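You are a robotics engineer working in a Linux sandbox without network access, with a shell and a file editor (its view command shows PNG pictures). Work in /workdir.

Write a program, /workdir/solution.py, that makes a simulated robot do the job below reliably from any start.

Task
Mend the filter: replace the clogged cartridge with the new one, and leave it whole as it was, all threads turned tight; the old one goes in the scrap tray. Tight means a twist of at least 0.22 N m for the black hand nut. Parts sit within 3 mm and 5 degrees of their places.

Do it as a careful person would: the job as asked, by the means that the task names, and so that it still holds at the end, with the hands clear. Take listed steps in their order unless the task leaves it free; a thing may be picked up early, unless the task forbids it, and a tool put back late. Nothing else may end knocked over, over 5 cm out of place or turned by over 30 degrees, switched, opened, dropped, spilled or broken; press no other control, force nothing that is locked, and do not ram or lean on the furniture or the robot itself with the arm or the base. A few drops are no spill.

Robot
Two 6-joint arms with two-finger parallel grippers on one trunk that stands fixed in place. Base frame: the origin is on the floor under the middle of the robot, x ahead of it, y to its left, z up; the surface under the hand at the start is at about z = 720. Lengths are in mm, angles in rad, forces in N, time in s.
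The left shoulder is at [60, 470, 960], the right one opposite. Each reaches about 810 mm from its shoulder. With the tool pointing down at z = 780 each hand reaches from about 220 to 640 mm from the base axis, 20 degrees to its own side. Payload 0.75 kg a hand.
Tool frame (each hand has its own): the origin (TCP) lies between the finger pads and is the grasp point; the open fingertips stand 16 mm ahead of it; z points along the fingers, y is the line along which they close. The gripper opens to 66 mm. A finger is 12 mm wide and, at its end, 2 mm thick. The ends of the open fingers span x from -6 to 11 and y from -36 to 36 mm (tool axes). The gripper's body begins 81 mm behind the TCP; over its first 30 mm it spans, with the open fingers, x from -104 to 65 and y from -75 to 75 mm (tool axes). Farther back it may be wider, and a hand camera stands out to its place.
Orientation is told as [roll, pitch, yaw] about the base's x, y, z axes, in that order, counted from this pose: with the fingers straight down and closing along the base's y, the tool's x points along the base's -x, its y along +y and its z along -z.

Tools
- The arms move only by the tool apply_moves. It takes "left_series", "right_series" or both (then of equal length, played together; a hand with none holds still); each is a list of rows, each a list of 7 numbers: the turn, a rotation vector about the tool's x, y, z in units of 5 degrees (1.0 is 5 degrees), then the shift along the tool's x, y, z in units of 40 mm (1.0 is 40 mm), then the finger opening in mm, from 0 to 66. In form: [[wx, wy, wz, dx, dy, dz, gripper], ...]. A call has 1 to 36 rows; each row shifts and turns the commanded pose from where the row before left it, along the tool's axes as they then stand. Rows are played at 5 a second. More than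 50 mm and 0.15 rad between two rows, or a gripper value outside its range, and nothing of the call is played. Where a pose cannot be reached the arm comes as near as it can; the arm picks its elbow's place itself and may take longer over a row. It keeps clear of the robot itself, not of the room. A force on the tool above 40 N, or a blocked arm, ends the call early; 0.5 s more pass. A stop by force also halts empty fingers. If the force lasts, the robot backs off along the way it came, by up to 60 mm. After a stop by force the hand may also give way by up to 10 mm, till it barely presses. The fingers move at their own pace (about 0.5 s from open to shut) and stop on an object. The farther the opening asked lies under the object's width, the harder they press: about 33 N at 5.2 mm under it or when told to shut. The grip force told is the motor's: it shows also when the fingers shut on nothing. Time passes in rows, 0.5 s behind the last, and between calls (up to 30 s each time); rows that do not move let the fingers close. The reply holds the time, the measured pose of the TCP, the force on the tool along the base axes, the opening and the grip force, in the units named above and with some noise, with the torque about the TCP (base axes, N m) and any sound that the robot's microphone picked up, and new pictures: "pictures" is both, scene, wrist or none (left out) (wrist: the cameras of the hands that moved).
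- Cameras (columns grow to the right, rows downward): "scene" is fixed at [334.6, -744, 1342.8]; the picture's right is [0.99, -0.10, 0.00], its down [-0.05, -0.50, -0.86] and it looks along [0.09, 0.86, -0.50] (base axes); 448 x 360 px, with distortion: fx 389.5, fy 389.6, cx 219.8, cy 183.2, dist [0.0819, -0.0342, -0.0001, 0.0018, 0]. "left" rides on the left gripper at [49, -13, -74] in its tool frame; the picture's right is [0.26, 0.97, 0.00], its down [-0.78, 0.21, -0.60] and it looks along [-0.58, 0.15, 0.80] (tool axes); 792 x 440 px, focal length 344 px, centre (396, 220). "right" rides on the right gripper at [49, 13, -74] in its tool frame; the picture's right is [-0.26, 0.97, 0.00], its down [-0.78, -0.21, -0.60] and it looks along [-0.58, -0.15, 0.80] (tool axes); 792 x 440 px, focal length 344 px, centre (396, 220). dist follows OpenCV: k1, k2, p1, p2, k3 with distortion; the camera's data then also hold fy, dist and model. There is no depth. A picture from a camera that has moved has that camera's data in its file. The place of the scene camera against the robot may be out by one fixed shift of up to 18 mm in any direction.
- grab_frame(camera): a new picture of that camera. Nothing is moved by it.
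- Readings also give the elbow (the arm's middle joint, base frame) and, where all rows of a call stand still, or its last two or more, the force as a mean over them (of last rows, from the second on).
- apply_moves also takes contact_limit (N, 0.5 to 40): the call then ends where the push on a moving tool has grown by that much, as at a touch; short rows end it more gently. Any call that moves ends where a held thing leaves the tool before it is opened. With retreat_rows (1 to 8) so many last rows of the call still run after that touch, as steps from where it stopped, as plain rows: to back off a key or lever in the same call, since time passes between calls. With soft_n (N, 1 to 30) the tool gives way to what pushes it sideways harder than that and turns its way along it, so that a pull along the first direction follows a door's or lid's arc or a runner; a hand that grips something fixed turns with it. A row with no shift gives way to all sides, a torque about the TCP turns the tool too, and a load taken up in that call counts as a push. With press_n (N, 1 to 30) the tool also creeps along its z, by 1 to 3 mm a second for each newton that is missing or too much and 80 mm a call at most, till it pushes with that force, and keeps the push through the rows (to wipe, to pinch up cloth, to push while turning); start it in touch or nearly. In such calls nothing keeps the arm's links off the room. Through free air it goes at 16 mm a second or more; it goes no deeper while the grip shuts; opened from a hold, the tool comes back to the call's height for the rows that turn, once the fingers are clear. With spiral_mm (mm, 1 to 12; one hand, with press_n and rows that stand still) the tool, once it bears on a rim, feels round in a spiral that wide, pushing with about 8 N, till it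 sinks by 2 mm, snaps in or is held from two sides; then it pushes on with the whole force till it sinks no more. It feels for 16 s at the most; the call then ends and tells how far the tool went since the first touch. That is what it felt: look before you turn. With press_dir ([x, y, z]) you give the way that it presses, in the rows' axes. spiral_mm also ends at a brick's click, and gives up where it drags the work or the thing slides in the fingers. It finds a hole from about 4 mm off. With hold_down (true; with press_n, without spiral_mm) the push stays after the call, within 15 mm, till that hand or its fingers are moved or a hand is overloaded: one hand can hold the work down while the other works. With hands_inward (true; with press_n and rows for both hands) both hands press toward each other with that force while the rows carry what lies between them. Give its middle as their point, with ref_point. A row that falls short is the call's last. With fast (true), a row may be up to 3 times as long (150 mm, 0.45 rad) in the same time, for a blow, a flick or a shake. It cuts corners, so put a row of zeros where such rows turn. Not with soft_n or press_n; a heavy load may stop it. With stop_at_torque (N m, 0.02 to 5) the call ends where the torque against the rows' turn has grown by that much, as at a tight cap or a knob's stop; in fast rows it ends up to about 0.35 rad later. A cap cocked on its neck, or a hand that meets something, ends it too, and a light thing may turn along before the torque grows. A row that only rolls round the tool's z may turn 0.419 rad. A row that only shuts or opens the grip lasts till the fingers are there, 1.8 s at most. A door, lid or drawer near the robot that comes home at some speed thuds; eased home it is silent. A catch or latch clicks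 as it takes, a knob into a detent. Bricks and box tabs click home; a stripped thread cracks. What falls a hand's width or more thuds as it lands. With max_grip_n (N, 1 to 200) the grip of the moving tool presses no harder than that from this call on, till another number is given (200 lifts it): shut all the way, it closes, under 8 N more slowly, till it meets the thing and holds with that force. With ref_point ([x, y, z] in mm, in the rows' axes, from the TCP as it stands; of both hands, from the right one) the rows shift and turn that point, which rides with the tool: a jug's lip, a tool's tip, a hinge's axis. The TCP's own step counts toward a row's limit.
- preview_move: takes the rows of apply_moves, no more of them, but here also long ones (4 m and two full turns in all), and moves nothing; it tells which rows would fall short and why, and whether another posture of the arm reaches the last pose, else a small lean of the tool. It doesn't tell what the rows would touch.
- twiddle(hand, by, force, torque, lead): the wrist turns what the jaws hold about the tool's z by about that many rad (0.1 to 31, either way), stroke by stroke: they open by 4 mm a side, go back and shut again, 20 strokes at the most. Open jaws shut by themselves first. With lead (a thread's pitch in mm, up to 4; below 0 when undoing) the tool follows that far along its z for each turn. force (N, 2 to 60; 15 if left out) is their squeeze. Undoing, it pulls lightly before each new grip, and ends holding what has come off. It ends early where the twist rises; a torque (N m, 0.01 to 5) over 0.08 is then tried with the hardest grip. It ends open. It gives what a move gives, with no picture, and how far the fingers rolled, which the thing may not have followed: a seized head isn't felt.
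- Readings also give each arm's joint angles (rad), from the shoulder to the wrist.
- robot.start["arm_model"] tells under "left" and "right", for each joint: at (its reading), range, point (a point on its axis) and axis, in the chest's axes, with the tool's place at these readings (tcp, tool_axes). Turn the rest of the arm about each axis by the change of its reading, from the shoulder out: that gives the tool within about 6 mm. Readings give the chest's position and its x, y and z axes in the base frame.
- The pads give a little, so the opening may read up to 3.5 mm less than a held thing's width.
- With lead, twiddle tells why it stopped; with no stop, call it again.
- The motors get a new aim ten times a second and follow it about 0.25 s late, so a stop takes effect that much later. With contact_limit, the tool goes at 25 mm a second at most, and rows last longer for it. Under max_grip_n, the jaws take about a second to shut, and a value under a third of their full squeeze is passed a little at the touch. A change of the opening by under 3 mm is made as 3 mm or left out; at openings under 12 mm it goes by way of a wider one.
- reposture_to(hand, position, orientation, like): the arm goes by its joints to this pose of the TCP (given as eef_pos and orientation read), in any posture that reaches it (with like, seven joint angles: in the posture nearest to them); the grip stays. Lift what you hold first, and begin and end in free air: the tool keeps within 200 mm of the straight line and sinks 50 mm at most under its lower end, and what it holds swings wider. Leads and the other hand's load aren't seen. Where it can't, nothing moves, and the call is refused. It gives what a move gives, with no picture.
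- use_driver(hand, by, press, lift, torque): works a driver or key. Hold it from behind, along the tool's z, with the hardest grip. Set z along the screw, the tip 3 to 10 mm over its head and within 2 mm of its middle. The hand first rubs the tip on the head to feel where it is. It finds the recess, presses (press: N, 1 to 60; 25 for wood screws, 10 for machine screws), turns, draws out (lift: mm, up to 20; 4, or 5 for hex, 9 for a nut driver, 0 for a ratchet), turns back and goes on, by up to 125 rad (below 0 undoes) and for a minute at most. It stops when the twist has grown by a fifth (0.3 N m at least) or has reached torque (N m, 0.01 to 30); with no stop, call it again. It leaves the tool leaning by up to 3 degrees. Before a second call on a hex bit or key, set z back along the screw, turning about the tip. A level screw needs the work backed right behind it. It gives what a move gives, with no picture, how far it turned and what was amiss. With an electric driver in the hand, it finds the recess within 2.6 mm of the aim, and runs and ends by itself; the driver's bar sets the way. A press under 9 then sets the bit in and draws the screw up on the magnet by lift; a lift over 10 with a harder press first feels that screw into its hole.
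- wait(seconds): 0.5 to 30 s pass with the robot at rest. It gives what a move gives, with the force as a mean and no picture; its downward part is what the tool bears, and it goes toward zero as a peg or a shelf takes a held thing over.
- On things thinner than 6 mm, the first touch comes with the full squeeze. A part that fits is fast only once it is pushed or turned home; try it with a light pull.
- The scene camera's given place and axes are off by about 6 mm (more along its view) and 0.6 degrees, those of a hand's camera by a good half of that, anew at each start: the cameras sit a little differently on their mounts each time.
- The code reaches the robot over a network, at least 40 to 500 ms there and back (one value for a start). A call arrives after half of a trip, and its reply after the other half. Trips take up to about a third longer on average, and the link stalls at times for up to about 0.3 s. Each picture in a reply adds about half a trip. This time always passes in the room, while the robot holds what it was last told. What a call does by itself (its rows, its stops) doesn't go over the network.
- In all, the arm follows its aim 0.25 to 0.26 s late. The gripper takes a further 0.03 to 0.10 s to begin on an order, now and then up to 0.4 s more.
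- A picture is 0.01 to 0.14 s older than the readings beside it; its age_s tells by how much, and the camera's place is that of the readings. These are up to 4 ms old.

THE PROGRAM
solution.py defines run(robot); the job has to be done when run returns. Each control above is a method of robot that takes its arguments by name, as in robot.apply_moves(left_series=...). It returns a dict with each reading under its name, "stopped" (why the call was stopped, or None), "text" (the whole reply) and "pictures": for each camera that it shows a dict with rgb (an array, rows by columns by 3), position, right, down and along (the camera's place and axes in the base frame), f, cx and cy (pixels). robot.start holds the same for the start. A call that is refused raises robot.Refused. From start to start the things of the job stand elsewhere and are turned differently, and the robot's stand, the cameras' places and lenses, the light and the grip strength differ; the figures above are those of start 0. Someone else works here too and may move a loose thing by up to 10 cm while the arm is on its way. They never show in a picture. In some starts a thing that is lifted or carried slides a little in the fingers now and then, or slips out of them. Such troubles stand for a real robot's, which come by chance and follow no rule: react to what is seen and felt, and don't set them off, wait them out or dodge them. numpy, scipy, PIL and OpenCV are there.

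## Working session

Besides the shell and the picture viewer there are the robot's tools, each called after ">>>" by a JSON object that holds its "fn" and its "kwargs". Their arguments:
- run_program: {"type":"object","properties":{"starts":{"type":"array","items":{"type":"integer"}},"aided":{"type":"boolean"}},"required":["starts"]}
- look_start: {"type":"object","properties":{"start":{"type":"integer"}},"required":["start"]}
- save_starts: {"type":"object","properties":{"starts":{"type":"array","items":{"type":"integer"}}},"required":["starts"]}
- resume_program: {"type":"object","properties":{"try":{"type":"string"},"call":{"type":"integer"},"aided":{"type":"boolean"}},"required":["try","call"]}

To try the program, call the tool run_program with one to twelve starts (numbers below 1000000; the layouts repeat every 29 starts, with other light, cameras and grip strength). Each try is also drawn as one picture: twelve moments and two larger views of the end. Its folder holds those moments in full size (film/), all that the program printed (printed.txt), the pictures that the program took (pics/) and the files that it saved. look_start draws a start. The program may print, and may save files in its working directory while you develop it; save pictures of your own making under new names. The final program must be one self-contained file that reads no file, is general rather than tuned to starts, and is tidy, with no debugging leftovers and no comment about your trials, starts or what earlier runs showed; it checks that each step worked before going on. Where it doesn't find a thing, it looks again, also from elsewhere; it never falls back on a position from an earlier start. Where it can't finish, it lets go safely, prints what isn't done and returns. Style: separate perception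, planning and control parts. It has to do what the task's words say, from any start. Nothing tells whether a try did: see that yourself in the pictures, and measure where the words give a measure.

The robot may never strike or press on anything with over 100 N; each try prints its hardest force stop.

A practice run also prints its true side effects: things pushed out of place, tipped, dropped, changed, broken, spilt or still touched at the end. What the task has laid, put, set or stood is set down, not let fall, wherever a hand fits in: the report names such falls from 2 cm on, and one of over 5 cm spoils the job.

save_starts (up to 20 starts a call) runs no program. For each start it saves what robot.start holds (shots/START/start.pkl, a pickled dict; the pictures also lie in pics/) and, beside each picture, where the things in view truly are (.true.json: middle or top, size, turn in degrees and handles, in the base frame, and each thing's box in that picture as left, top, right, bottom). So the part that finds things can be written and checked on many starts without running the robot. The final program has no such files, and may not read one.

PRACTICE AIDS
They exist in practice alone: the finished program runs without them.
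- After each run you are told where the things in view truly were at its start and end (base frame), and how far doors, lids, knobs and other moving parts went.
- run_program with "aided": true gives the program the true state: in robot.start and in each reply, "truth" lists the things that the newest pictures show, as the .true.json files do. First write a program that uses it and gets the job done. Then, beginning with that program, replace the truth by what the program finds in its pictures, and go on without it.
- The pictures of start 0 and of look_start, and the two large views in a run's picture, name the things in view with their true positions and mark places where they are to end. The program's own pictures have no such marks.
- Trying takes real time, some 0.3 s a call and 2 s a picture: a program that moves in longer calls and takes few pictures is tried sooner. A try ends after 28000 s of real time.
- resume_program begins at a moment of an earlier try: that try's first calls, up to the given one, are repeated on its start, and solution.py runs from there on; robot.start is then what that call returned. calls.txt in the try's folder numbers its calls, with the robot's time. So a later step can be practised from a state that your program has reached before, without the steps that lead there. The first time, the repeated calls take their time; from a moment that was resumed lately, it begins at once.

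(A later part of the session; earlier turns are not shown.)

```bash
cd /workdir && cat src/40_perception.py
```

```text
# ======================================================================================
# Perception, part 2: fitting outlines to pictures
# ======================================================================================

def sample(image, pixels):
    pixels = pixels.astype(np.float32)
    return cv2.remap(image, pixels[..., 0], pixels[..., 1], cv2.INTER_LINEAR, borderMode=cv2.BORDER_REPLICATE)


class View:
    """A picture of a hand's camera, with a likelihood map for each colour."""

    def __init__(self, picture, hand, wood):
        self.hand, self.focal = hand, picture["f"]
        self.centre = np.array([picture["cx"], picture["cy"]]) - 0.5
        self.image = cv2.GaussianBlur(picture["rgb"].astype(np.float32), (0, 0), 0.7)
        red, green, blue = np.moveaxis(np.log(self.image + 6), 2, 0)
        tints = np.dstack([blue - green, red - green, green])
        woody = (np.abs(tints[..., 0] + 0.57) < 0.17) & (np.abs(tints[..., 1] - 0.2) < 0.13) & (green > 4.2)
        self.wood = np.median(tints[woody], axis=0) if woody.mean() > 0.08 else wood
        scores = np.array([-0.5 * (((tints - np.float32(self.wood + mean)) / np.float32(sigma)) ** 2).sum(2)
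                           for mean, sigma in COLOURS.values()])
        scores = np.exp(scores - scores.max(0))
        self.maps = dict(zip(COLOURS, scores / scores.sum(0)))
        self.maps["ground"] = self.maps["wood"] + self.maps["red"]  # the table top or the tray
        self.maps["clear"] = 1 - self.maps["blue"]
        self.maps["dusky"] = self.maps["blue"] + self.maps["dark"]
        self.maps["ring"] = cv2.dilate(self.maps["dusky"], np.ones((5, 5), np.uint8))
        self.maps["shade"] = np.clip(1.4 * (self.wood[2] - green) + 0.2, 0, 1).astype(np.float32)
        self.aim()
        self.mask_fingers()

    def aim(self):
        self.camera = self.hand.camera.pose()

    def project(self, points):
        local = apply(inverse(self.camera), points)
        return local[..., :2] / np.maximum(local[..., 2:], 1) * self.focal + self.centre, local[..., 2]

    def mask_fingers(self):
        covered = np.zeros(self.image.shape[:2], np.uint8)
        for side in (1, -1):
            corners = finger_points(np.vstack([FINGER_TIP, FINGER_ROOT]), self.hand.gap, side)
            pixels = self.project(apply(self.hand.pose(), corners))[0]
            cv2.fillConvexPoly(covered, cv2.convexHull(np.int32(np.clip(pixels, -5000, 5000))), 1)
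        self.clear = cv2.dilate(covered, np.ones((11, 11), np.uint8)) == 0

    def shows(self, pixels, past_fingers=True):
        """Which pixels lie in the picture and are not covered by the hand's own fingers."""
        size = np.array(self.clear.shape[::-1])
        inside = ((pixels > 4) & (pixels < size - 5)).all(-1)
        column, row = np.moveaxis(np.clip(pixels, 0, size - 1).astype(int), -1, 0)
        return inside & self.clear[row, column] if past_fingers else inside

    def trace(self, corners):
        """Points along a chain of corners, a few pixels apart, and the normals in the picture."""
        pixels = self.project(corners)[0]
        steps = np.diff(pixels, axis=0)
        lengths = np.linalg.norm(steps, axis=1) + 1e-9
        ends = np.cumsum(lengths)
        along = np.arange(1, ends[-1], max(3.5, ends[-1] / 300))
        k = np.searchsorted(ends, along)
        share = 1 - (ends[k] - along) / lengths[k]
        normals = steps[k, ::-1] * [1, -1] / lengths[k, None]
        normals *= np.sign(((pixels[k] - pixels.mean(0)) * normals).sum(1))[:, None]
        return corners[k] + (corners[k + 1] - corners[k]) * share[:, None], normals

    def profiles(self, image, pixels, normals, offsets):
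        line = pixels[:, None] + normals[:, None] * offsets[:, None]
        tangents = (normals[:, ::-1] * [-1, 1])[:, None]
        return sum(sample(image, line + tangents * aside) for aside in (-1.3, 0, 1.3)) / 3

    def edges(self, pixels, normals, colour, reach):
        """How far along each normal the colour ends, and how well that shows (0 to 1).

        Glare can take the colour off a surface, so close to the expected place any sharp step counts in part.
        """
        if reach > 3:
            offsets = np.arange(-reach - 2.0, reach + 2.1)
            values = self.profiles(self.maps[colour], pixels, normals, offsets)
            slopes, offsets = values[:, :-4] - values[:, 4:], offsets[2:-2]
            found = slopes.max(1) > 0.3
        else:
            offsets = np.arange(-reach - 2.0, reach + 2.1, 0.5)
            values = self.profiles(self.image, pixels, normals, offsets)
            contrast = values[:, offsets < -1.5].mean(1) - values[:, offsets > 1.5].mean(1)
            values = (values * contrast[:, None]).sum(2)
            slopes, offsets = values[:, :-2] - values[:, 2:], offsets[1:-1]
            sides = self.profiles(self.maps[colour], pixels, normals, np.array([-5.0, -3, 3, 5]))
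            strength = (contrast ** 2).sum(1)
            coloured = sides[:, :2].max(1) - sides[:, 2:].min(1) > 0.35
            sharp = (strength > 25 ** 2) & (slopes.max(1) > 0.25 * strength)
            found = np.maximum(coloured & (strength > 12 ** 2), 0.6 * sharp)
        weighted = slopes * np.exp(-0.5 * (offsets / reach) ** 2)
        best = np.clip(weighted.argmax(1), 1, len(offsets) - 2)
        before, peak, after = (slopes[np.arange(len(best)), best + k] for k in (-1, 0, 1))
        fraction = np.clip((before - after) / (2 * np.minimum(before - 2 * peak + after, -1e-6)), -1, 1)
        distances = offsets[best] + fraction * (offsets[1] - offsets[0])
        return distances, found * (np.abs(distances) < reach)


def colour_of(thing, part):
    """The blue top of a toppled housing may be turned away from the light."""
    return "dusky" if part.colour == "blue" and thing.toppled() else part.colour


class Fit:
    """Moves the estimate so that the outlines of some things lie on the edges in a view."""

    REACHES = (20, 14, 10, 7, 5, 4, 3, 2, 2)

    def __init__(self, view, things, others):
        self.view, self.things, self.others = view, things, others
        self.hits, self.count, self.support, self.surprise = np.zeros(0), 0, 0.0, 0.0

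    def arcs(self):
        """The visible stretches of outline: (thing, part, points, pixels, normals)."""
        view, result = self.view, []
        view.aim()
        solids = [(other, inverse(other.pose()), other.parts) for other in self.others if other is not view.hand]
        for thing in self.things:
            for points, normals, part in thing.outline(view):
                pixels, rim = view.project(points)[0], part in TOP_FACES.values()
                seen = view.shows(pixels, past_fingers=thing is not view.hand)
                for other, frame, solid in solids if thing is not view.hand else []:
                    eye, local = apply(frame, view.camera[:3, 3]), apply(frame, points)
                    for piece in solid:
                        if piece is not part and seen.any():
                            # No edge shows against a piece of the same colour behind it, either.
                            depth = 2 if other is thing and piece.colour == part.colour and not rim else 1
                            ends = eye + depth * (local[seen] - eye)
                            seen[seen] = ~piece.hides(eye, ends, -0.7 if other in self.things else 1.5)
                if seen.sum() > 2:
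                    result.append((thing, part, points[seen], pixels[seen], normals[seen]))
        return result

    def gradients(self, points, normals):
        """How each point's distance along its normal changes with a small motion of the thing."""
        local = apply(inverse(self.view.camera), points)
        slope = np.c_[normals, -(normals * local[:, :2]).sum(1) / local[:, 2]] * self.view.focal / local[:, 2:]
        slope = slope @ self.view.camera[:3, :3].T
        return np.c_[slope, np.cross(points, slope)]

    def jacobian(self, thing):
        return thing.jacobian() - self.view.hand.camera.jacobian()

    def uncertainty(self, arcs):
        """Three standard deviations of the outline's place, in pixels."""
        worst = 0.0
        for thing, _, points, _, normals in arcs:
            rows = self.gradients(points[::3], normals[::3]) @ self.jacobian(thing)
            worst = max(worst, ((rows @ thing.belief.covariance) * rows).sum(1).max())
        return 3 * np.sqrt(worst)

    def contrast(self):
        """How well the outlines, as they lie now, part their colours from the surroundings."""
        offsets = np.array([-10.0, -6, -2, 2, 6, 10])
        steps = [self.view.profiles(self.view.maps[part.colour], pixels, normals, offsets) @ -np.sign(offsets)
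                 for _, part, _, pixels, normals in self.arcs()]
        return sum(map(np.sum, steps)) / np.sqrt(1 + sum(map(len, steps)))

    def best_shift(self, arcs, reach):
        steps = np.arange(-reach, reach + 1.0, 2)
        shifts = np.dstack(np.meshgrid(steps, steps)).reshape(-1, 1, 2)
        score = 0
        for thing, part, _, pixels, normals in arcs:
            image = self.view.maps[colour_of(thing, part)]
            contrast = sample(image, pixels - 3 * normals + shifts) - sample(image, pixels + 3 * normals + shifts)
            score = score + contrast.sum(1) / np.sqrt(len(pixels))
        return shifts[np.argmax(score * (1 - 0.2 * (shifts ** 2).sum((1, 2)) / reach ** 2)), 0]

    def measure(self, stage):
        reach, shift = stage
        size = 6 * len(self.things)
        information, pull, hits = np.zeros((size, size)), np.zeros(size), [np.zeros(0)]
        for thing, part, points, pixels, normals in self.arcs():
            if shift is None:
                distances, found = self.view.edges(pixels, normals, colour_of(thing, part), reach)
                scale = max(0.6, reach / 4)
                weights = found ** 2 / (1 + (distances / (2 * scale if reach > 3 else scale)) ** 2) / (2 * scale) ** 2
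                hit = found * (np.abs(distances) < 1.2)
                hits.append(hit[hit > 0] if part in TOP_FACES.values() else hit)  # a rim need not show
            else:
                distances, weights = normals @ shift, np.full(len(points), 0.01)
            rows = self.gradients(points, normals)
            common = rows.T @ weights / (weights.sum() + 1 / 0.35 ** 2)  # blur widens a whole outline alike
            own = slice(6 * self.things.index(thing), 6 * self.things.index(thing) + 6)
            information[own, own] += rows.T @ (rows * weights[:, None]) - np.outer(common, rows.T @ weights)
            pull[own] += rows.T @ (weights * distances) - common * (weights @ distances)
        self.hits = np.concatenate(hits)
        self.count, self.support = len(self.hits), self.hits.sum() / max(len(self.hits), 1)
        return np.vstack([self.jacobian(thing) for thing in self.things]), information, pull

    def run(self, least_support=0.5, reach=None):
        """True if the things show where they are believed to be; None if too little of them can show."""
        belief, hand = self.view.hand.belief, self.view.hand
        saved = belief.save()
        hand.camera.reset(hand.mount, pose(), spread(0.15, 0.0012))
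        arcs = self.arcs()
        if sum(len(arc[2]) for arc in arcs) < 20:
            return None
        reach = reach or np.clip(self.uncertainty(arcs), 4, 50)
        stages = [(r, None) for r in self.REACHES if r <= reach]
        if reach > 8:
            stages = [(reach, self.best_shift(arcs, reach))] + stages
        self.surprise = belief.update(self.measure, stages)
        if self.count >= 20 and self.support >= least_support and self.surprise < 6:
            return True
        belief.restore(saved)
        self.view.aim()
        return False


def stances(thing):
    """The poses in which a thing may rest on the table, over the origin."""
    count, span = {"base": (24, 2 * np.pi), "tray": (10, np.pi), "nut": (3, np.pi / 3)}.get(thing.name, (1, 0))
    turns = [rot(UP * span * k / count) for k in range(count)]
    for angle in TOPPLED[thing.name] if thing.disturbed else ():
        turns += [rot(UP * k * np.pi / 12) @ rot([0, angle, 0]) @ rot(UP * k * np.pi / 9 * np.sin(angle))
                  for k in range(4 if angle == np.pi else 24)]
    return [raised(thing.resting(turn), TABLE) for turn in turns]


def flipped(thing, former):
    """The plate and a lying tube have the same outline after half a turn; being moved turns neither so far."""
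    axis = {"base": 0, "nut": None, "tray": None}.get(thing.name, 2)
    return axis is not None and former[:3, 3].any() and former[:3, axis] @ thing.pose()[:3, axis] < -0.3


def colour_spots(thing):
    """Points of a thing, each set with the colour that shows there. The top shows best, so it comes first."""
    if thing.name == "housing":
        return [(rings((16, 116), (24, 116))[::6], "blue"), (rings((26, 25), (26, 45))[::6], "clear"),
                (rings((28, 4))[::3], "ring")]
    spots = []
    for part in thing.parts[::-1]:
        if part.colour:
            middle, picked = part.points.mean(0), part.points[np.arange(16) * 37 % len(part.points)]
            spots.append((middle + (picked - middle) * np.tile([[0.6], [0.85]], (8, 1)), part.colour))
    return spots


def colour_patches(group, stance):
    """Points at which a colour should show if the first thing has a pose: in the things, and round the foot."""
    root = group[0]
    patches = [(apply(stance @ inverse(root.pose()) @ thing.pose(), points), colour)
               for thing in group for points, colour in colour_spots(thing)]
    foot = apply(stance, np.vstack([part.points for part in root.parts if part.colour]))
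    apron = (foot[(foot @ SIDES[:16].T).argmax(0)] + 12 * SIDES[:16]) * [1, 1, 0] + UP * TABLE
    return patches + [(apron, "ground" if root.disturbed else "wood")]


def candidates(view, group, grid, count=4):
    """The poses, on a grid over the table, at which the picture best has the colours of a thing and its load."""
    root, turns = group[0], stances(group[0])
    grid = grid[view.shows(view.project(grid + UP * (TABLE + 20))[0])]
    scores = np.zeros((len(turns), len(grid)))
    for score, turn in zip(scores, turns):
        alive = np.arange(len(grid))
        for points, colour in colour_patches(group, turn):
            if len(alive):
                pixels = view.project(grid[alive, None] + points)[0]
                seen = view.shows(pixels)
                match = (sample(view.maps[colour], pixels) * seen).sum(1) / np.maximum(seen.sum(1), 1)
                score[alive] += seen.mean(1) * np.log((0.1 + match) / 0.4)
                alive = alive[score[alive] > -1.0]
    result, remote = [], np.linalg.norm(grid[:, :2] - root.middle()[:2], axis=1) / 400 * root.position().any()
    for _ in range(count if scores.size else 0):
        best = scores.max(0)
        around = np.linalg.norm(grid - grid[np.where(best > 0.6, best - remote, -9).argmax()], axis=1) < 25
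        nearby = scores[:, around]
        # Colours hardly tell how a small thing lies, so for one that may have toppled every stance gets its try.
        for k in np.argsort(-nearby.max(1))[:None if root.disturbed else 1]:
            if nearby[k].max() > max(0.6, nearby.max() - 1.2) or k == 0 and root.disturbed and nearby[k].max() > 0:
                result.append(pose(grid[around][nearby[k].argmax()]) @ turns[k])
        scores[:, around] = 0
    return result


class Table:
    """A map of the table top. A wall stands at its left end, and a leaflet, leaning back, towards its far side."""

    def __init__(self):
        self.cells = np.stack(np.meshgrid(np.arange(180, 800, 10.0), np.arange(-720, 720, 10.0), [TABLE]), -1)[:, :, 0]
        self.bare = np.zeros(self.cells.shape[:2], bool)
        self.depths = np.full(len(self.cells), 570.0)  # how far ahead each row of cells is open

    def note(self, view):
        pixels = view.project(self.cells)[0]
        self.bare |= view.shows(pixels) & (sample(view.maps["wood"], pixels) > 0.7)
        ground = view.shows(pixels) & (sample(view.maps["ground"], pixels) > 0.7)
        self.depths = np.maximum(self.depths, (ground * self.cells[..., 0]).max(1))

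    def top(self):
        """The cells that the table covers, as far as it has been seen."""
        top = cv2.morphologyEx(self.bare.astype(np.uint8), cv2.MORPH_OPEN, np.ones((3, 3), np.uint8))
        return cv2.fillConvexPoly(top, cv2.convexHull(cv2.findNonZero(top)), 1) if top.any() else top

    def inland(self, point):
        """How far a point lies within the table's edges."""
        cell = (point[:2] - self.cells[0, 0, :2]) / 10
        return 10 * cv2.pointPolygonTest(cv2.convexHull(cv2.findNonZero(self.top())), tuple(map(float, cell)), True)

    def room(self, points):
        """The least distance of the points from the table top, the wall and the leaflet."""
        (x, y, z), rows = points.T, self.cells[:, 0, 1]
        wall = np.maximum(rows[self.bare.sum(1) > 12].max(initial=480) - y, 230 - x)
        leaflet = np.interp(y, rows, minimum_filter1d(self.depths, 7)) + 8 + 0.3 * (z - TABLE) - x
        leaflet = np.maximum(leaflet, z - TABLE - 280)
        return min(wall.min(), leaflet.min(), 4 * (z.min() - TABLE))  # the height is known far better than the rest

    def grid(self, near=None, radius=np.inf):
        """Points at which to seek a thing: on the table round a point, or anywhere ahead."""
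        grid = np.stack(np.meshgrid(np.arange(200, 1000, 7.0), np.arange(-720, 720, 7.0), [0.0]), -1).reshape(-1, 3)
        if near is None:
            return grid
        top = cv2.dilate(self.top(), np.ones((5, 5), np.uint8))
        on_top = sample(top, (grid[None, :, :2] - self.cells[0, 0, :2]) / 10)[0] > 0
        return grid[on_top & (np.linalg.norm(grid[:, :2] - near[:2], axis=1) < radius)]


class Scene:
    """What is known of the things and the hands, kept up to date from pictures."""

    def __init__(self):
        self.belief = Belief()
        self.hands = {side: Hand(self.belief, side) for side in HANDS}
        self.things = {name: Thing(self.belief, name) for name in SHAPES}
        self.wood = {side: np.array([-0.54, 0.2, 4.95]) for side in HANDS}
        self.table = Table()
        base = self.things["base"]
        for name, height in SEATS.items():
            if name != "new cartridge":
                self.things[name].reset(base, pose(UP * height), spread((0.5, 0.5, 0.2), (0.002, 0.002, 0.05)))

    def solids(self):
        return [thing for thing in self.things.values() if thing.known] + list(self.hands.values())

    def group(self, thing):
        """A thing together with what it carries."""
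        return [thing] + [other for other in self.things.values() if other.parent is thing]

    def root(self, thing):
        """What a thing stands on or in; the thing itself if that is the table."""
        return thing.parent if isinstance(thing.parent, Thing) else thing

    def load(self, hand):
        return next((thing for thing in self.things.values() if thing.parent is hand), None)

    def forget(self, thing):
        """Keeps of a thing's place only that it is likely to be nearby."""
        off_rod = np.hypot(*(thing.position() - self.things["base"].position())[:2])
        thing.over_rod = thing.name in SEATS and off_rod < 40
        thing.reset(None, pose(np.r_[thing.middle()[:2], TABLE], righted(thing.pose())))
        thing.disturbed = thing.name in TOPPLED
        for member in self.group(thing):
            member.known = False

    def view(self, side, picture):
        hand = self.hands[side]
        axes = Rotation.from_matrix(np.array([picture["right"], picture["down"], picture["along"]]).T)
        hand.read(pose(picture["position"], axes.as_matrix()) @ inverse(CAMERA_MOUNT[side]))
        hand.camera.reset(hand.mount, pose())
        view = View(picture, hand, self.wood[side])
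        self.wood[side] = view.wood
        return view

    def fit_fingers(self, views):
        """Learns how a camera sits on its hand. Returns how much of the open fingers' outline showed in any view.

        A lit pad has an inner edge that looks much like the outline, so the fit is begun from many sides.
        """
        hand, saved = views[0].hand, self.belief.save()
        fits, best = [Fit(view, [hand], []) for view in views], (0.0, 0.0, saved)
        for fit, shift in product(fits, product((-5, 0, 5), repeat=3)):
            hand.mount.correct(np.r_[shift, 0, 0, 0])
            if fit.run(reach=10):
                for one in fits:
                    one.measure((2, None))
                hits = np.array([one.hits for one in fits])
                score = hits.max(0).mean() + 0.3 * hits.mean()
                if score > best[0]:
                    best = (score, hits.max(0).mean(), self.belief.save())
            self.belief.restore(saved)
        self.belief.restore(best[2])
        return best[1]

    def best_turn(self, view, thing):
        """A thing's pose, turned about its own axis to where its outline best follows its colour."""
        start, scores = thing.local, []
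        turned = [start @ pose(turn=UP * angle) for angle in np.arange(36) * np.pi / 18]
        for thing.local in turned:
            scores.append(Fit(view, [thing], self.solids()).contrast())
        thing.local = start
        return turned[np.argmax(scores)]

    def search(self, view, thing, radius=600, least_support=0.6):
        """Looks for a thing that stands or lies somewhere on the table."""
        group, saved, former = self.group(thing), self.belief.save(), thing.pose()
        known, best = thing.known, (0.0, saved)
        for member in group:
            member.known = True
        for guess in candidates(view, group, self.table.grid(thing.middle() if former[:3, 3].any() else None, radius)):
            for _ in range(2):
                thing.reset(None, guess)
                thing.loosen_on_table(40, 0.3)
                fit = Fit(view, group, self.solids())
                found = fit.run(least_support=0.3, reach=20)
                jump = np.linalg.norm(thing.position() - former[:3, 3]) * known
                score = fit.support ** 2 * np.sqrt(fit.count) / (1 + jump / 400)
                least = max(least_support, (0.6 + 5 / max(fit.count, 20)) * thing.disturbed)
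                if found and fit.support >= least and score > best[0] and not flipped(thing, former):
                    best = (score, self.belief.save())
                guess = self.best_turn(view, thing) if found and thing.name == "base" else None
                self.belief.restore(saved)
                view.aim()
                if guess is None:
                    break
        self.belief.restore(best[1])
        view.aim()
        for member in group:
            member.known = known or best[0] > 0
        return bool(best[0] > 0)

    def search_rod(self, view, thing):
        """Looks whether a part that was lost over the rod has slid down it."""
        base, saved = self.things["base"], self.belief.save()
        if thing.over_rod and base.known:
            turn = base.pose()[:3, :3].T @ thing.pose()[:3, :3]
            thing.reset(base, pose(UP * (SEATS[thing.name] + 3), turn), spread((1, 1, 5), (0.01, 0.01, 0.3)))
            thing.known = bool(Fit(view, [thing], self.solids()).run(least_support=0.62))
            if not thing.known:
                self.belief.restore(saved)
        return thing.known

    def tell_ends(self, view, housing):
        """Makes sure which way round the housing lies: the table shows through its foot, but not through its top."""
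        frame, evidence = housing.pose(), 0.0
        for height, sign in ((3.5, -1), (114, 1)):
            points = apply(frame, rings((11, height)))
            pixels, sight = view.project(points)[0], points.mean(0) - view.camera[:3, 3]
            if view.shows(pixels).all() and abs(sight @ frame[:3, 2]) > 0.42 * np.linalg.norm(sight):
                evidence += sign * (sample(view.maps["dusky"], pixels[None]).mean() - 0.5)
        if evidence < -0.2:
            housing.swap_ends()

    def restarts(self, view, thing, count):
        """Poses from which to fit a thing anew: it may have slid in the fingers, or slid or spun on the table."""
        first = thing.local
        yield first
        if thing.parent:
            yield from [first @ pose(UP * -slid) for slid in (9, 18, 27, 36) if slid < thing.height]
        elif thing.name == "base" and count > 120:
            yield self.best_turn(view, thing)

    def check(self, view, thing):
        """Fits a thing where it is believed to be or, if it fits better there, to where it has slid, spun or gone."""
        group, before = self.group(thing), self.belief.save()
        fit = Fit(view, group, self.solids())
        # The nut's sides mirror the table, which misleads a wide search for its colour; so a close one goes first.
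        found = thing.name == "nut" and fit.run(least_support=0.62, reach=3) or fit.run(least_support=0.4)
        if found is None or found and fit.support > 0.7:
            return found
        best, least = self.belief.save(), max(0.58 + 7 / max(fit.count, 20), found * fit.support + 0.12)
        self.belief.restore(before)
        for thing.local in self.restarts(view, thing, fit.count):
            if thing.parent:
                thing.loosen(spread(4, 0.08 if thing.taken_lying else (0.025, 0.025, 0.08)))
            else:
                thing.loosen_on_table(10, 0.1)
            again = Fit(view, group, self.solids())
            if again.run(least_support=least):
                found, best, least = True, self.belief.save(), again.support
            self.belief.restore(before)
            if least > 0.8 and found:
                break
        self.belief.restore(best)
        view.aim()
        if thing.parent is None and thing.disturbed:
            return self.search(view, thing, 150, least) or found
        return found or (thing.parent is None and fit.support < 0.3 and self.search(view, thing, 150))

    def observe(self, view):
        """Checks every known thing against a view. Returns those that showed."""
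        seen = []
        for thing in self.things.values():
            if thing.known and not isinstance(thing.parent, Thing) and self.check(view, thing):
                seen += self.group(thing)
        if seen:
            self.table.note(view)
        return seen
```

```bash
cd /workdir && cat src/10_geometry.py src/30_shapes.py
```

```text
"""Mend the water filter: nut off, housing off, swap the cartridge, housing on, nut tight.

Parts of this file: geometry, estimation, perception, control, planning, the job.
Lengths are in mm and angles in rad; a pose is a 4 x 4 matrix in the robot's base frame.
"""
from itertools import islice, product

import cv2
import numpy as np
from scipy.linalg import block_diag
from scipy.ndimage import minimum_filter1d
from scipy.spatial.transform import Rotation


class Trouble(Exception):
    """A step cannot be finished."""


class Missing(Trouble):
    """A thing cannot be found, from whichever side it is sought."""


class Lost(Trouble):
    """A thing is not, or no longer, where it was believed to be."""

    def __init__(self, thing, how):
        super().__init__(f"the {thing.name} {how}")
        self.thing = thing


# ======================================================================================
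# Geometry
# ======================================================================================

TABLE = 720.0
UP = np.array([0.0, 0.0, 1.0])
FINGERS_DOWN = np.diag([-1.0, 1.0, -1.0])
HANDS = ("left", "right")

SHOULDER = {"left": np.array([60.0, 470.0, 960.0]), "right": np.array([60.0, -470.0, 960.0])}
LINKS = np.array([[0, 0, 0], [0, 0, 0], [59.55, 0, 300], [0, 0, 300], [0, 0, 0], [0, 0, 0]])
JOINT_AXES = np.eye(3)[[2, 1, 1, 2, 1, 2]]
HAND_LENGTH = 199.7
UPPER_ARM, FOREARM = np.linalg.norm(LINKS[2:4], axis=1)
ELBOW_STRAIGHT = np.arctan2(LINKS[2, 0], LINKS[2, 2])


def rot(vector):
    return cv2.Rodrigues(np.asarray(vector, float))[0]


def rotvec(matrix):
    return Rotation.from_matrix(matrix).as_rotvec()


def pose(position=(0, 0, 0), turn=(0, 0, 0)):
    """A pose from a position and a rotation vector or matrix."""
    result = np.eye(4)
    result[:3, :3] = turn if np.ndim(turn) == 2 else rot(turn)
    result[:3, 3] = position
    return result


def inverse(frame):
    return pose(-frame[:3, :3].T @ frame[:3, 3], frame[:3, :3].T)


def apply(frame, points):
    return np.asarray(points, float) @ frame[:3, :3].T + frame[:3, 3]


def difference(start, end):
    """Shift and turn from one pose to another, in the axes of the first."""
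    step = inverse(start) @ end
    return np.r_[step[:3, 3], rotvec(step[:3, :3])]


def adjoint(frame):
    """Turns a small motion in the frame's own axes into one in the base frame."""
    turn, result = frame[:3, :3], np.zeros((6, 6))
    result[:3, :3] = result[3:, 3:] = turn
    result[:3, 3:] = np.cross(frame[:3, 3], turn.T).T
    return result


def raised(frame, height):
    return pose(UP * height) @ frame


def lean(frame):
    """The angle between the frame's z axis and the upright line."""
    return np.arccos(np.clip(frame[2, 2], -1, 1))


def righted(frame):
    """The nearest turn whose z axis points up."""
    axis = np.cross(frame[:3, 2], UP)
    size = np.linalg.norm(axis)
    return rot(axis / max(size, 1e-9) * np.arctan2(size, frame[2, 2])) @ frame[:3, :3]


def blend(start, end, share):
    step = difference(start, end) * share
    return start @ pose(step[:3], step[3:])


def forward(joints):
    """The tool's pose from the shoulder, and the small motion that each joint gives."""
    frame, screws = np.eye(4), []
    for link, axis, angle in zip(LINKS, JOINT_AXES, joints):
        frame = frame @ pose(link, axis * angle)
        direction = frame[:3, :3] @ axis
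        screws.append(np.r_[np.cross(frame[:3, 3], direction), direction])
    return frame @ pose(UP * HAND_LENGTH), np.array(screws).T


def backward(tool):
    """Joint angles, elbow up, for a tool pose from the shoulder; stretched out if too far."""
    x, y, z = tool[:3, 3] - HAND_LENGTH * tool[:3, 2]
    cosine = (x * x + y * y + z * z - UPPER_ARM ** 2 - FOREARM ** 2) / (2 * UPPER_ARM * FOREARM)
    bend, waist = np.arccos(np.clip(cosine, -1, 1)), np.arctan2(y, x)
    upper = np.arctan2(np.hypot(x, y), z) - np.arctan2(FOREARM * np.sin(bend), UPPER_ARM + FOREARM * np.cos(bend))
    wrist = (rot(UP * waist) @ rot([0, upper + bend, 0])).T @ tool[:3, :3]
    return np.array([waist, upper - ELBOW_STRAIGHT, bend + ELBOW_STRAIGHT, np.arctan2(wrist[1, 2], wrist[0, 2]),
                     np.arccos(np.clip(wrist[2, 2], -1, 1)), np.arctan2(wrist[2, 1], -wrist[2, 0])])


def bearing(origin, point):
    return np.arctan2(point[1] - origin[1], point[0] - origin[0])


def tool_pose(position, heading, tilt=0.0, roll=0.0):
    """Fingers down, then tilted towards the heading and rolled about themselves."""
    return pose(position, rot(UP * heading) @ rot([0, -tilt, 0]) @ FINGERS_DOWN @ rot(UP * roll))


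# ======================================================================================
# Perception, part 1: the shapes and colours of the things
# ======================================================================================

# Mean and spread of ln(blue/green), ln(red/green) and ln(green), each less that of the table top.
COLOURS = {
    "wood": ((0.00, 0.00, -0.05), (0.08, 0.05, 0.35)),
    "pale": ((0.40, -0.11, 0.25), (0.14, 0.08, 0.28)),
    "dark": ((0.50, -0.14, -1.15), (0.14, 0.09, 0.45)),
    "blue": ((0.97, -0.59, -0.70), (0.16, 0.14, 0.50)),
    "red": ((0.40, 0.93, -1.10), (0.22, 0.22, 0.50)),
    "brown": ((0.15, 0.22, -0.50), (0.12, 0.09, 0.40)),
}
SIDES = np.array([[np.cos(a), np.sin(a), 0] for a in np.arange(16) * np.pi / 8] + [UP, -UP])


def rings(*profile, lobes=0.0):
    """Corners of a round piece from (radius, height) pairs; lobes makes it six-sided."""
    angle = np.arange(48) * np.pi / 24
    scale = 1 - lobes * np.cos(3 * angle) ** 2
    return np.vstack([np.c_[r * scale * np.cos(angle), r * scale * np.sin(angle), 0 * angle + z] for r, z in profile])


def block(x_range, y_range, corner, *profile):
    """Corners of a box with round upright edges, from (inset, height) pairs."""
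    angle = (np.linspace(0, 1, 8) + np.arange(4)[:, None]).ravel() * np.pi / 2
    x = np.where(np.repeat([1, 0, 0, 1], 8), x_range[1] - corner, x_range[0] + corner)
    y = np.where(np.repeat([1, 1, 0, 0], 8), y_range[1] - corner, y_range[0] + corner)
    return np.vstack([np.c_[x + (corner - inset) * np.cos(angle), y + (corner - inset) * np.sin(angle), 0 * angle + z]
                      for inset, z in profile])


class Part:
    """A convex piece of a thing. One without a colour is not looked for, but it hides and obstructs."""

    def __init__(self, points, colour=None):
        self.points, self.colour = points, colour
        self.extent = (points @ SIDES.T).max(0)
        self.skin = points[::max(1, len(points) // 32)]

    def distances(self, points):
        """How far points in the thing's frame lie outside each bounding plane."""
        return points @ SIDES.T - self.extent

    def hides(self, eye, points, margin):
        near, far = self.distances(eye) - margin, self.distances(points) - margin
        crossing = near / np.where(near == far, 1e-9, near - far)
        enters = np.where(near > 0, np.where(far > 0, np.inf, crossing), 0).max(1)
        leaves = np.where((near <= 0) & (far > 0), crossing, 1).min(1)
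        return enters <= leaves


def cartridge_parts(colour):
    return [Part(rings((21.6, 0), (21.85, 0.3), (21.85, 5.4)), "dark"), Part(rings((21.5, 5.4), (21.5, 94.6)), colour),
            Part(rings((21.85, 94.6), (21.85, 99.7), (21.6, 100)), "dark")]


# Every thing has its origin in the middle of its underside; the base has it under the rod.
SHAPES = {
    "base": [Part(block((-55, 95.4), (-50, 50), 18.7, (2.5, 0), (0, 2.3), (0, 23), (2.9, 26)), "pale"),
             Part(rings((4, 26), (4, 154))),
             Part(block((62, 78), (-8, 8), 7, (0, 26), (0, 104))),
             Part(block((66, 142), (-6, 6), 5, (0, 68), (0, 104))),
             Part(block((14, 26), (50, 68), 1, (0, 7), (0, 19)))],
    "housing": [Part(rings((29.3, 0.6), (29.3, 6.9)), "blue"), Part(rings((28.5, 8), (28.5, 109))),
                Part(rings((29.8, 110), (29.8, 116.1), (27.9, 118)), "blue")],
    "nut": [Part(rings((10.1, 0), (10.1, 13.4)), "dark"),
            Part(rings((18.7, 13.4), (18.7, 24.5), (16.7, 26), lobes=0.19), "dark")],
    "old cartridge": cartridge_parts("brown"),
    "new cartridge": cartridge_parts("pale"),
    "tray": [Part(block((-75, 75), (-69.7, 69.7), 11.5, (2.4, 0), (0, 32.3), (1.2, 33.5)), "red")],
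}

# Glossy sides can mirror the table and vanish against it; the rims of these top faces show then.
TOP_FACES = {
    "base": Part(block((-55, 95.4), (-50, 50), 18.7, (0.3, 24.2)), "pale"),
    "housing": Part(rings((29.6, 116.6)), "blue"),
    "nut": Part(rings((18.6, 24.5), lobes=0.19), "dark"),
}

# How high above the table each part's underside lies in the whole filter.
SEATS = {"old cartridge": 34.0, "new cartridge": 34.0, "housing": 26.0, "nut": 144.0}
# The angles from upright at which a part that has fallen over can come to rest.
TOPPLED = {"nut": (1.0, 1.57, np.pi), "housing": (1.57,), "old cartridge": (1.57,), "new cartridge": (1.57,)}
# What the fingers read in a grip; the base is gripped by the housing that is screwed onto it.
WIDTH = {"nut": 35.5, "housing": 58.6, "base": 58.6, "old cartridge": 43.2, "new cartridge": 43.2}
ROD_TOP, TRAY_FLOOR, THREAD_PITCH, THREAD_LENGTH = 154.0, 4.0, 1.25, 7.6

# The hand, in the tool frame. A finger's points are given outwards from the face of its pad.
FINGER_TIP = np.array([[15.2, 15.7, -18], [8.7, 0.2, 15.6], [-1.2, -0.2, 14.56], [-15.7, 3.85, -24.9]])
FINGER_ROOT = np.array([[20, 34, -42], [20, 75, -55], [-27, 6, -55], [-20, 75, -62]])
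GRIPPER_BODY = Part(block((-104, 65), (-75, 75), 20, (0, -200), (0, -81)))
CAMERA_BODY = Part(block((35, 80), (-36, 36), 5, (0, -105), (0, -62)))
CAMERA_MOUNT = {
    "left": pose([48.5, -12.8, -74.5], Rotation.from_matrix(
        [[0.2559, -0.7759, -0.5766], [0.9667, 0.2053, 0.1528], [0, -0.5965, 0.8026]]).as_matrix()),
    "right": pose([48.6, 12.7, -73.7], Rotation.from_matrix(
        [[-0.2559, -0.7759, -0.5766], [0.9667, -0.2053, -0.1528], [0, -0.5965, 0.8026]]).as_matrix()),
}


def finger_points(points, gap, side):
    return (points + [0, gap / 2, 0]) * [1, side, 1]


def hand_parts(gap):
    sections = [[(-7, 12, 0, 8, 0), (-2, 9, 0, 2, 16)], [(-16, 16, 0, 19, -25), (-7, 12, 0, 8, 0)],
                [(-25, 22, 0, 42, -81), (-16, 16, 0, 19, -25)]]
    fingers = [np.array([[x, y, z] for x0, x1, y0, y1, z in section for x in (x0, x1) for y in (y0, y1)])
               for section in sections]
    return [GRIPPER_BODY, CAMERA_BODY] + [Part(finger_points(f, gap, side)) for f in fingers for side in (1, -1)]


class Thing(Frame):
    """A rigid thing of the job. It is unknown until it has been found."""

    def __init__(self, belief, name):
        super().__init__(belief, None, pose())
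        self.name, self.parts, self.known = name, SHAPES[name], False
        self.disturbed = False  # it has been lost, and may have fallen over
        self.over_rod = False  # it has been lost there, and may have slid down
        self.taken_lying = False  # so its weight can swing it about the pads
        self.corners = np.vstack([part.points for part in self.parts])
        self.height, self.radius = self.corners[:, 2].max(), np.hypot(*self.corners[:, :2].T).max()

    def middle(self):
        return apply(self.pose(), UP * self.height / 2)

    def toppled(self):
        return self.parent is None and lean(self.local) > 0.4

    def resting(self, turn):
        """The pose in which the thing, so turned, rests on the level z = 0 with its middle over the origin."""
        return pose(np.r_[-turn[:2, 2] * self.height / 2, max(0.0, -(self.corners @ turn[2]).min())], turn)

    def loosen_on_table(self, shift, turn):
        """Allows for sliding and spinning on the table; a toppled thing may also have rolled and rocked."""
        self.loosen(spread((shift, shift, 0), (0, 0, turn)), self.local[:3, :3].T)
        if self.toppled():
            self.loosen(spread(0.7, (0.04, 0.04, 0.4)))

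    def swap_ends(self):
        self.reset(None, self.pose() @ pose(UP * self.height, (np.pi, 0, 0)))
        self.loosen_on_table(3, 0.05)

    def outline(self, view):
        """For each coloured part: points on its outline (base frame), their outward normals, and the part."""
        frame, face = self.pose(), TOP_FACES.get(self.name)
        for part in self.parts + ([face] if face else []):
            corners = apply(frame, part.points)
            pixels, depth = view.project(corners)
            if part.colour and depth.min() > 15:
                if part is not face:
                    corners = corners[cv2.convexHull(pixels.astype(np.float32), returnPoints=False).ravel()]
                yield *view.trace(np.vstack([corners, corners[0]])), part


class Hand(Frame):
    """The tool frame, with the arm's chain of frames behind it and the camera's on it."""

    def __init__(self, belief, side):
        shoulder = Frame(belief, None, pose(SHOULDER[side]), spread(4, (0.015, 0.015, 0.001)))
        self.linkage = Linkage(belief, shoulder, np.array([0.02, 0.02, 0.02, 0.05, 0.035, 0.05]))
        super().__init__(belief, self.linkage, pose())
        self.mount = Frame(belief, self, CAMERA_MOUNT[side], spread(3, 0.005))
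        self.camera = Frame(belief, self.mount, pose())
        self.name, self.gap = side, 66.0

    @property
    def parts(self):
        return hand_parts(self.gap)

    def read(self, tool_reading):
        """Takes the pose that the motors tell. What the model leaves over wanders as the arm moves."""
        reading = backward(pose(-SHOULDER[self.name]) @ tool_reading)
        kept = np.exp(-np.linalg.norm(reading - self.linkage.reading) / 0.7)
        self.linkage.reading = reading
        self.local = blend(pose(), self.local, kept)
        self.belief.covariance[self.index] *= kept
        self.belief.covariance[:, self.index] *= kept
        self.loosen(spread(0.5, 0.0015) * np.sqrt(1 - kept ** 2))

    def pose_at(self, reading):
        return self.linkage.pose_at(reading) @ self.local

    def reading_for(self, tool):
        return self.linkage.reading_for(tool @ inverse(self.local))

    def outline(self, view):
        for side in (1, -1):
            corners = finger_points(FINGER_TIP, self.gap, side)
            yield *view.trace(apply(self.pose(), corners)), Part(corners, "shade")
```

```bash
cd /workdir && cat src/50_control.py src/70_job.py
```

```text
# ======================================================================================
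# Control: soft joints with friction, driven to true poses
# ======================================================================================

def line(start, end, step=25.0, turn=0.12):
    """Poses along a straight way, without its start."""
    change = difference(start, end)
    count = int(max(np.linalg.norm(change[:3]) / step, np.linalg.norm(change[3:]) / turn)) + 1
    return [blend(start, end, (k + 1) / count) for k in range(count)]


def row_poses(start, end):
    """A step, cut into as many rows as the robot needs for it."""
    only_rolls = np.abs(difference(start, end)[:5]).max() < 1e-6
    return line(start, end, 42, 0.415 if only_rolls else 0.148)


class Arm:
    """Sends one arm its rows. The command leads the wanted angles by the joints' sag and friction."""

    SCATTER = np.array([1.0, 2.5, 3.0, 1.2, 3.0, 2.0]) / 1000  # of where a joint comes to rest
    EASING = np.array([0.5, 3.0, 2.5, 0.5, 2.0, 0.0]) / 1000  # so much less friction shows in a short move
    SAG = np.array([0, 38, 0, 0, 60, 0]) / 1e6  # rad for each mm of lever, under the arm's own weight
    GIVE = np.array([0, 3.1, 2.5, 0, 13, 0]) / 1e6  # the same, for each newton at the tool

    def __init__(self, rig, side):
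        self.rig, self.side, self.hand = rig, side, rig.scene.hands[side]
        self.friction = np.array([2.5, 14.0, 6.0, 2.8, 3.8, 2.2]) / 1000
        self.bias = np.zeros(6)
        self.doubt = np.tile(np.diag([1.0, 0.4]), (6, 1, 1))  # of each joint's bias and friction, in scatters
        self.opening = 66.0
        self.command, self.command_known = None, False

    def value(self, name):
        return self.rig.reply[f"{self.side}_{name}"]

    def joints(self):
        return self.hand.linkage.reading

    def tool_reading(self):
        turn = Rotation.from_euler("xyz", self.value("orientation")).as_matrix() @ FINGERS_DOWN
        return pose(self.value("eef_pos"), turn)

    def commanded(self, joints, lead=0.0, push=0.0):
        """The pose to command for the joints to rest at these angles, bearing down with a push."""
        tool, screws = forward(joints)
        levers = -(screws[2] + np.cross(screws[3:].T, apply(tool, UP * -110))[:, 2])
        sag = levers * (self.SAG - push * self.GIVE) + [0, 0, 0.009, 0, 0, 0] + self.bias
        return pose(SHOULDER[self.side]) @ forward(joints - sag + lead)[0]

    def synchronise(self):
        """Rows count from the commanded pose, which is not told: set it to a known one, without moving."""
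        command = self.commanded(self.joints())
        orientation = Rotation.from_matrix(command[:3, :3] @ FINGERS_DOWN).as_euler("xyz")
        try:
            self.rig.call("reposture_to", hand=self.side, position=command[:3, 3].tolist(),
                          orientation=orientation.tolist(), like=list(self.value("joint angles")))
            self.command_known = True
        except self.rig.robot.Refused:
            self.command_known = False
        if self.command_known or self.command is None:
            self.command = command

    def play(self, commands, **options):
        """Plays commanded poses as rows. Returns why the robot stopped early, or None."""
        steps = [step for start, end in zip([self.command] + commands, commands) for step in row_poses(start, end)]
        for first in range(0, len(steps), 36):
            chunk = steps[first:first + 36]
            changes = [difference(start, end) for start, end in zip([self.command] + chunk, chunk)]
            rows = [np.r_[change[3:] / np.radians(5), change[:3] / 40, self.opening].round(6).tolist()
                    for change in changes]
            stopped = self.rig.call("apply_moves", **{self.side + "_series": rows}, **options)["stopped"]
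            self.command = self.commanded(self.joints()) if stopped else chunk[-1]
            self.command_known &= not stopped
            self.rig.check_loads()
            if stopped and "torque" not in stopped:
                raise Trouble(f"the {self.side} arm was stopped: {stopped}")
            if stopped:
                return stopped
        return None

    def drive(self, waypoints, free=True, push=0.0, strained=False, **options):
        """Takes the joints through sets of angles, one in each row; then takes their strain off, unless it is to stay.

        A move through free air teaches the arm's model.
        """
        start = joints = self.joints()
        strain, commands = np.zeros(6), []
        for wanted in [start] * (2 if push else 0) + waypoints:
            strain = np.clip(strain + (wanted - joints) / 0.0012, -1, 1)
            joints, way = wanted, np.trunc(strain)
            way[1] = way[1] or np.sign(push)
            friction = np.maximum(self.friction - self.EASING * np.exp(-np.abs(joints - start) / 0.015), 0)
            commands.append(self.commanded(joints, way * friction, push))
        stopped = self.play(commands + commands[-1:] * 2 + ([] if strained else [self.commanded(joints)]), **options)
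        if free and not stopped:
            self.learn(self.joints() - joints, way)
        return stopped

    def learn(self, missed, way):
        """Recursive least squares for the bias and the friction of each joint that has just moved."""
        self.command_known &= bool((np.abs(missed) < 6 * self.SCATTER).all())
        missed = np.clip(missed, -3 * self.SCATTER, 3 * self.SCATTER)
        for joint in np.flatnonzero(way):
            row, doubt = np.array([1.0, -way[joint]]), self.doubt[joint] + np.diag([0.025, 0.001])
            gain = doubt @ row / (1 + row @ doubt @ row)
            self.doubt[joint] = doubt - np.outer(gain, row @ doubt)
            self.bias[joint] += gain[0] * missed[joint]
            self.friction[joint] = max(self.friction[joint] + gain[1] * missed[joint], 0.001)

    def follow(self, path, **options):
        """Moves the true tool through the poses."""
        if not reachable(self.hand, *path, slack=0.08):
            raise Trouble(f"a pose is out of the {self.side} arm's reach")
        return self.drive([self.hand.reading_for(tool) for tool in path], **options)

    def move(self, tool, step=25.0, **options):
        return self.follow(line(self.hand.pose(), tool, step), **options)

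    def roll(self, angle, pace=0.41, **options):
        """Turns the last joint alone, by about so much in each row. A stop on torque needs such plain rows."""
        angles = np.linspace(0, angle, int(abs(angle) / pace) + 2)[1:]
        return self.play([self.command @ pose(turn=UP * part) for part in angles], **options)

    def error(self, tool, point=(0, 0, 0)):
        """How far a point of the tool is from where it would be at the given pose."""
        return apply(self.hand.pose(), point) - apply(tool, point)

    def settle(self, tool, sideways=1.2, upright=2.5, point=(0, 0, 0), tries=5):
        """Nudges a point of the tool to within tolerance, with as few joints as will do. Returns whether it is."""
        scale = np.array([sideways, sideways, upright, 0.015, 0.015, 0.04])
        for attempt in range(tries + 1):
            now = self.hand.pose()
            miss = np.r_[-self.error(tool, point), rotvec(tool[:3, :3] @ now[:3, :3].T)] / scale
            settled = np.hypot(*miss[:2]) < 1 and np.abs(miss).max() < 1
            if settled or attempt == tries:
                return settled
            motions = adjoint(pose(-apply(now, point))) @ self.hand.linkage.motions() / scale[:, None]
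            for joints in ([0], [0, 4], [0, 1, 4], [0, 1, 2, 3, 4, 5]):
                step = np.eye(6)[:, joints] @ np.linalg.lstsq(motions[:, joints], miss, rcond=None)[0]
                if (np.abs(motions @ step - miss) < [0.4, 0.4, 0.8, 0.8, 0.8, 0.8]).all():
                    break
            self.drive([self.joints() + step])

    def press(self, force):
        """Bears straight down for a moment. Returns how far the tool has sunk."""
        before = self.hand.position()[2]
        self.drive([self.joints()], free=False, push=force)
        return before - self.hand.position()[2]

    def bear_down(self, force):
        """Bears straight down until the arm is relaxed or moved."""
        self.drive([self.joints()], free=False, push=force, strained=True)

    def lower(self, tool, due, step=4.5):
        """Goes down to a pose in short steps. Returns whether something has stopped the tool above it.

        The stop is due at some height over the pose. An earlier one may be mere friction, so it is pushed harder.
        """
        for _ in range(40):
            height = self.error(tool)[2]
            if height < 3:
                return False
            self.follow([raised(tool, height - step)], free=False)
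            if height - self.error(tool)[2] < 0.5 * step and self.press(8) < 3:
                if self.error(tool)[2] < due + 2 or self.press(16) < 2.5:
                    break
        return True

    def relax(self):
        self.play([self.commanded(self.joints())])

    def twist(self):
        """The torque against the tool's rolling about its own axis, as the motors tell it."""
        return -self.tool_reading()[:3, 2] @ self.value("wrist_torque")

    def fingers(self, opening):
        self.opening = float(opening)
        self.play([self.command] * 2)
        return self.hand.gap


class Rig:
    """The robot: passes calls on and feeds their readings and pictures to the scene."""

    def __init__(self, robot):
        self.robot, self.scene, self.reply = robot, Scene(), robot.start
        self.arms = {side: Arm(self, side) for side in HANDS}
        self.take(robot.start)

    def take(self, reply):
        self.reply = reply
        for arm in self.arms.values():
            arm.hand.read(arm.tool_reading())
            arm.hand.gap = float(arm.value("finger_gap"))

    def call(self, name, **arguments):
        self.take(getattr(self.robot, name)(**arguments))
        return self.reply

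    def check_loads(self):
        for arm in self.arms.values():
            load = self.scene.load(arm.hand)
            if load and arm.hand.gap < WIDTH[load.name] - 12:
                self.scene.forget(load)
                raise Lost(load, "has slipped out of the fingers")

    def view(self, arm):
        return self.scene.view(arm.side, self.robot.grab_frame(camera=arm.side)["pictures"][arm.side])


# ======================================================================================
# The job, part 1: moving about and looking
# ======================================================================================

SURVEY_POINTS = [(430, -40), (560, -200), (560, 170), (380, -240), (380, 170), (520, -400), (650, -30)]
SURVEY_ROUNDS = [(450, 0.0), (450, 0.5), (450, -0.5), (370, 0.25), (370, -0.25)]  # distance and swing of the camera


class Looking:
    def __init__(self, robot):
        self.rig = Rig(robot)
        self.scene, self.arms = self.rig.scene, self.rig.arms
        self.planner = Planner(self.scene)
        self.base, self.housing, self.nut, self.old, self.new, self.tray = self.scene.things.values()
        self.needed = list(self.scene.things.values())
        self.first_turn = None  # how the base stood at the beginning
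        self.shifted = np.zeros(3)  # how far the hands have slid the filter

    def other(self, arm):
        return self.arms["left" if arm.side == "right" else "right"]

    def nearest(self, point):
        return sorted(self.arms.values(), key=lambda arm: range_to(arm.hand, point))

    def go(self, arm, path):
        if path is None:
            raise Trouble(f"the {arm.side} hand has no free way")
        if not arm.command_known:
            arm.synchronise()
        arm.follow(path)

    def travel(self, arm, goal):
        if np.linalg.norm(difference(arm.hand.pose(), goal) * spread(1, 100)) > 3:
            self.go(arm, self.planner.route(arm.hand, goal))

    def rest(self, arm):
        if np.linalg.norm(arm.error(REST[arm.side])) > 30:
            self.travel(arm, REST[arm.side])

    def look(self, arm, seek=()):
        """Takes a picture. Returns the things that showed where they are now believed to be."""
        view = self.rig.view(arm)
        seen = self.scene.observe(view)
        for thing in seek:
            if not thing.known and (self.scene.search_rod(view, thing) or self.scene.search(view, thing)):
                seen += self.scene.group(thing)
        if self.housing in seen and self.housing.toppled():
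            self.scene.tell_ends(view, self.housing)
        return seen

    def look_at(self, arm, point, distance, tilt, swing=0.0, seek=(), margin=30.0):
        path = self.planner.way_to_view(arm.hand, np.array(point, float), distance, tilt, swing, margin)
        if path is None:
            return []
        self.go(arm, path)
        return self.look(arm, seek)

    def free_arms(self, point):
        """The arms, first those that hold nothing and then by their range to a point."""
        return sorted(self.nearest(point), key=lambda arm: self.scene.load(arm.hand) is not None)

    def confirm(self, thing):
        """Looks closely, from two more sides, at a thing that may have fallen over. Returns whether it shows."""
        sightings = 0
        for arm, swing in product(self.free_arms(thing.middle()), (0.8, -0.8, 0.0)):
            if sightings < 2:
                self.rest(self.other(arm))
                sightings += thing in self.look_at(arm, thing.middle(), 330, 0.05, swing)
        return sightings > 0

    def find(self, things):
        """Looks over the table, with either hand and from several sides, until all the things are known."""
        last_places = {thing: thing.local for thing in things}
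        first = [thing.position()[:2] for thing in things if thing.position().any()]
        for (distance, swing), (x, y) in product(SURVEY_ROUNDS, first + SURVEY_POINTS):
            missing, point = [thing for thing in things if not thing.known], np.array([x, y, TABLE + 40])
            if not missing:
                return
            arm = self.free_arms(point)[0]
            self.rest(self.other(arm))
            self.look_at(arm, point, distance, 0.05, swing, missing)
            for thing in missing:
                if thing.known and thing.disturbed and thing.parent is None and not self.confirm(thing):
                    thing.reset(None, last_places[thing])
                    thing.known = False
        missing = [thing.name for thing in things if not thing.known]
        if missing:
            raise Missing("the " + " and the ".join(missing) + " cannot be found")

    def calibrate(self):
        """Learns how each camera sits on its hand, from pictures of the fingers in changing light."""
        for arm in self.arms.values():
            arm.synchronise()
            arm.move(REST[arm.side])
        for arm in self.arms.values():
            views = []
            for roll in (1.4, 0.7, -0.7, -1.4, 0.0):
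                arm.move(REST[arm.side] @ pose(turn=UP * roll))
                views.append(self.rig.view(arm))
            if self.scene.fit_fingers(views) < 0.8:
                raise Trouble(f"the {arm.side} camera does not show its fingers")

    def survey(self):
        """Finds the things, then shows each arm the filter from several sides to learn that arm's errors."""
        wanted = (self.base, self.tray, self.new)
        for arm in self.arms.values():
            self.look(arm, wanted)
        self.find(wanted)
        for arm in self.nearest(self.base.position())[::-1]:
            self.rest(self.other(arm))
            for distance, tilt, swing in ((380, 0.35, 0), (300, 0.0, 0.6), (300, 0.0, -0.6), (290, -0.15, 0)):
                self.look_at(arm, self.base.position() + UP * 80, distance, tilt, swing)
        self.first_turn = self.base.pose()[:3, :3]
```

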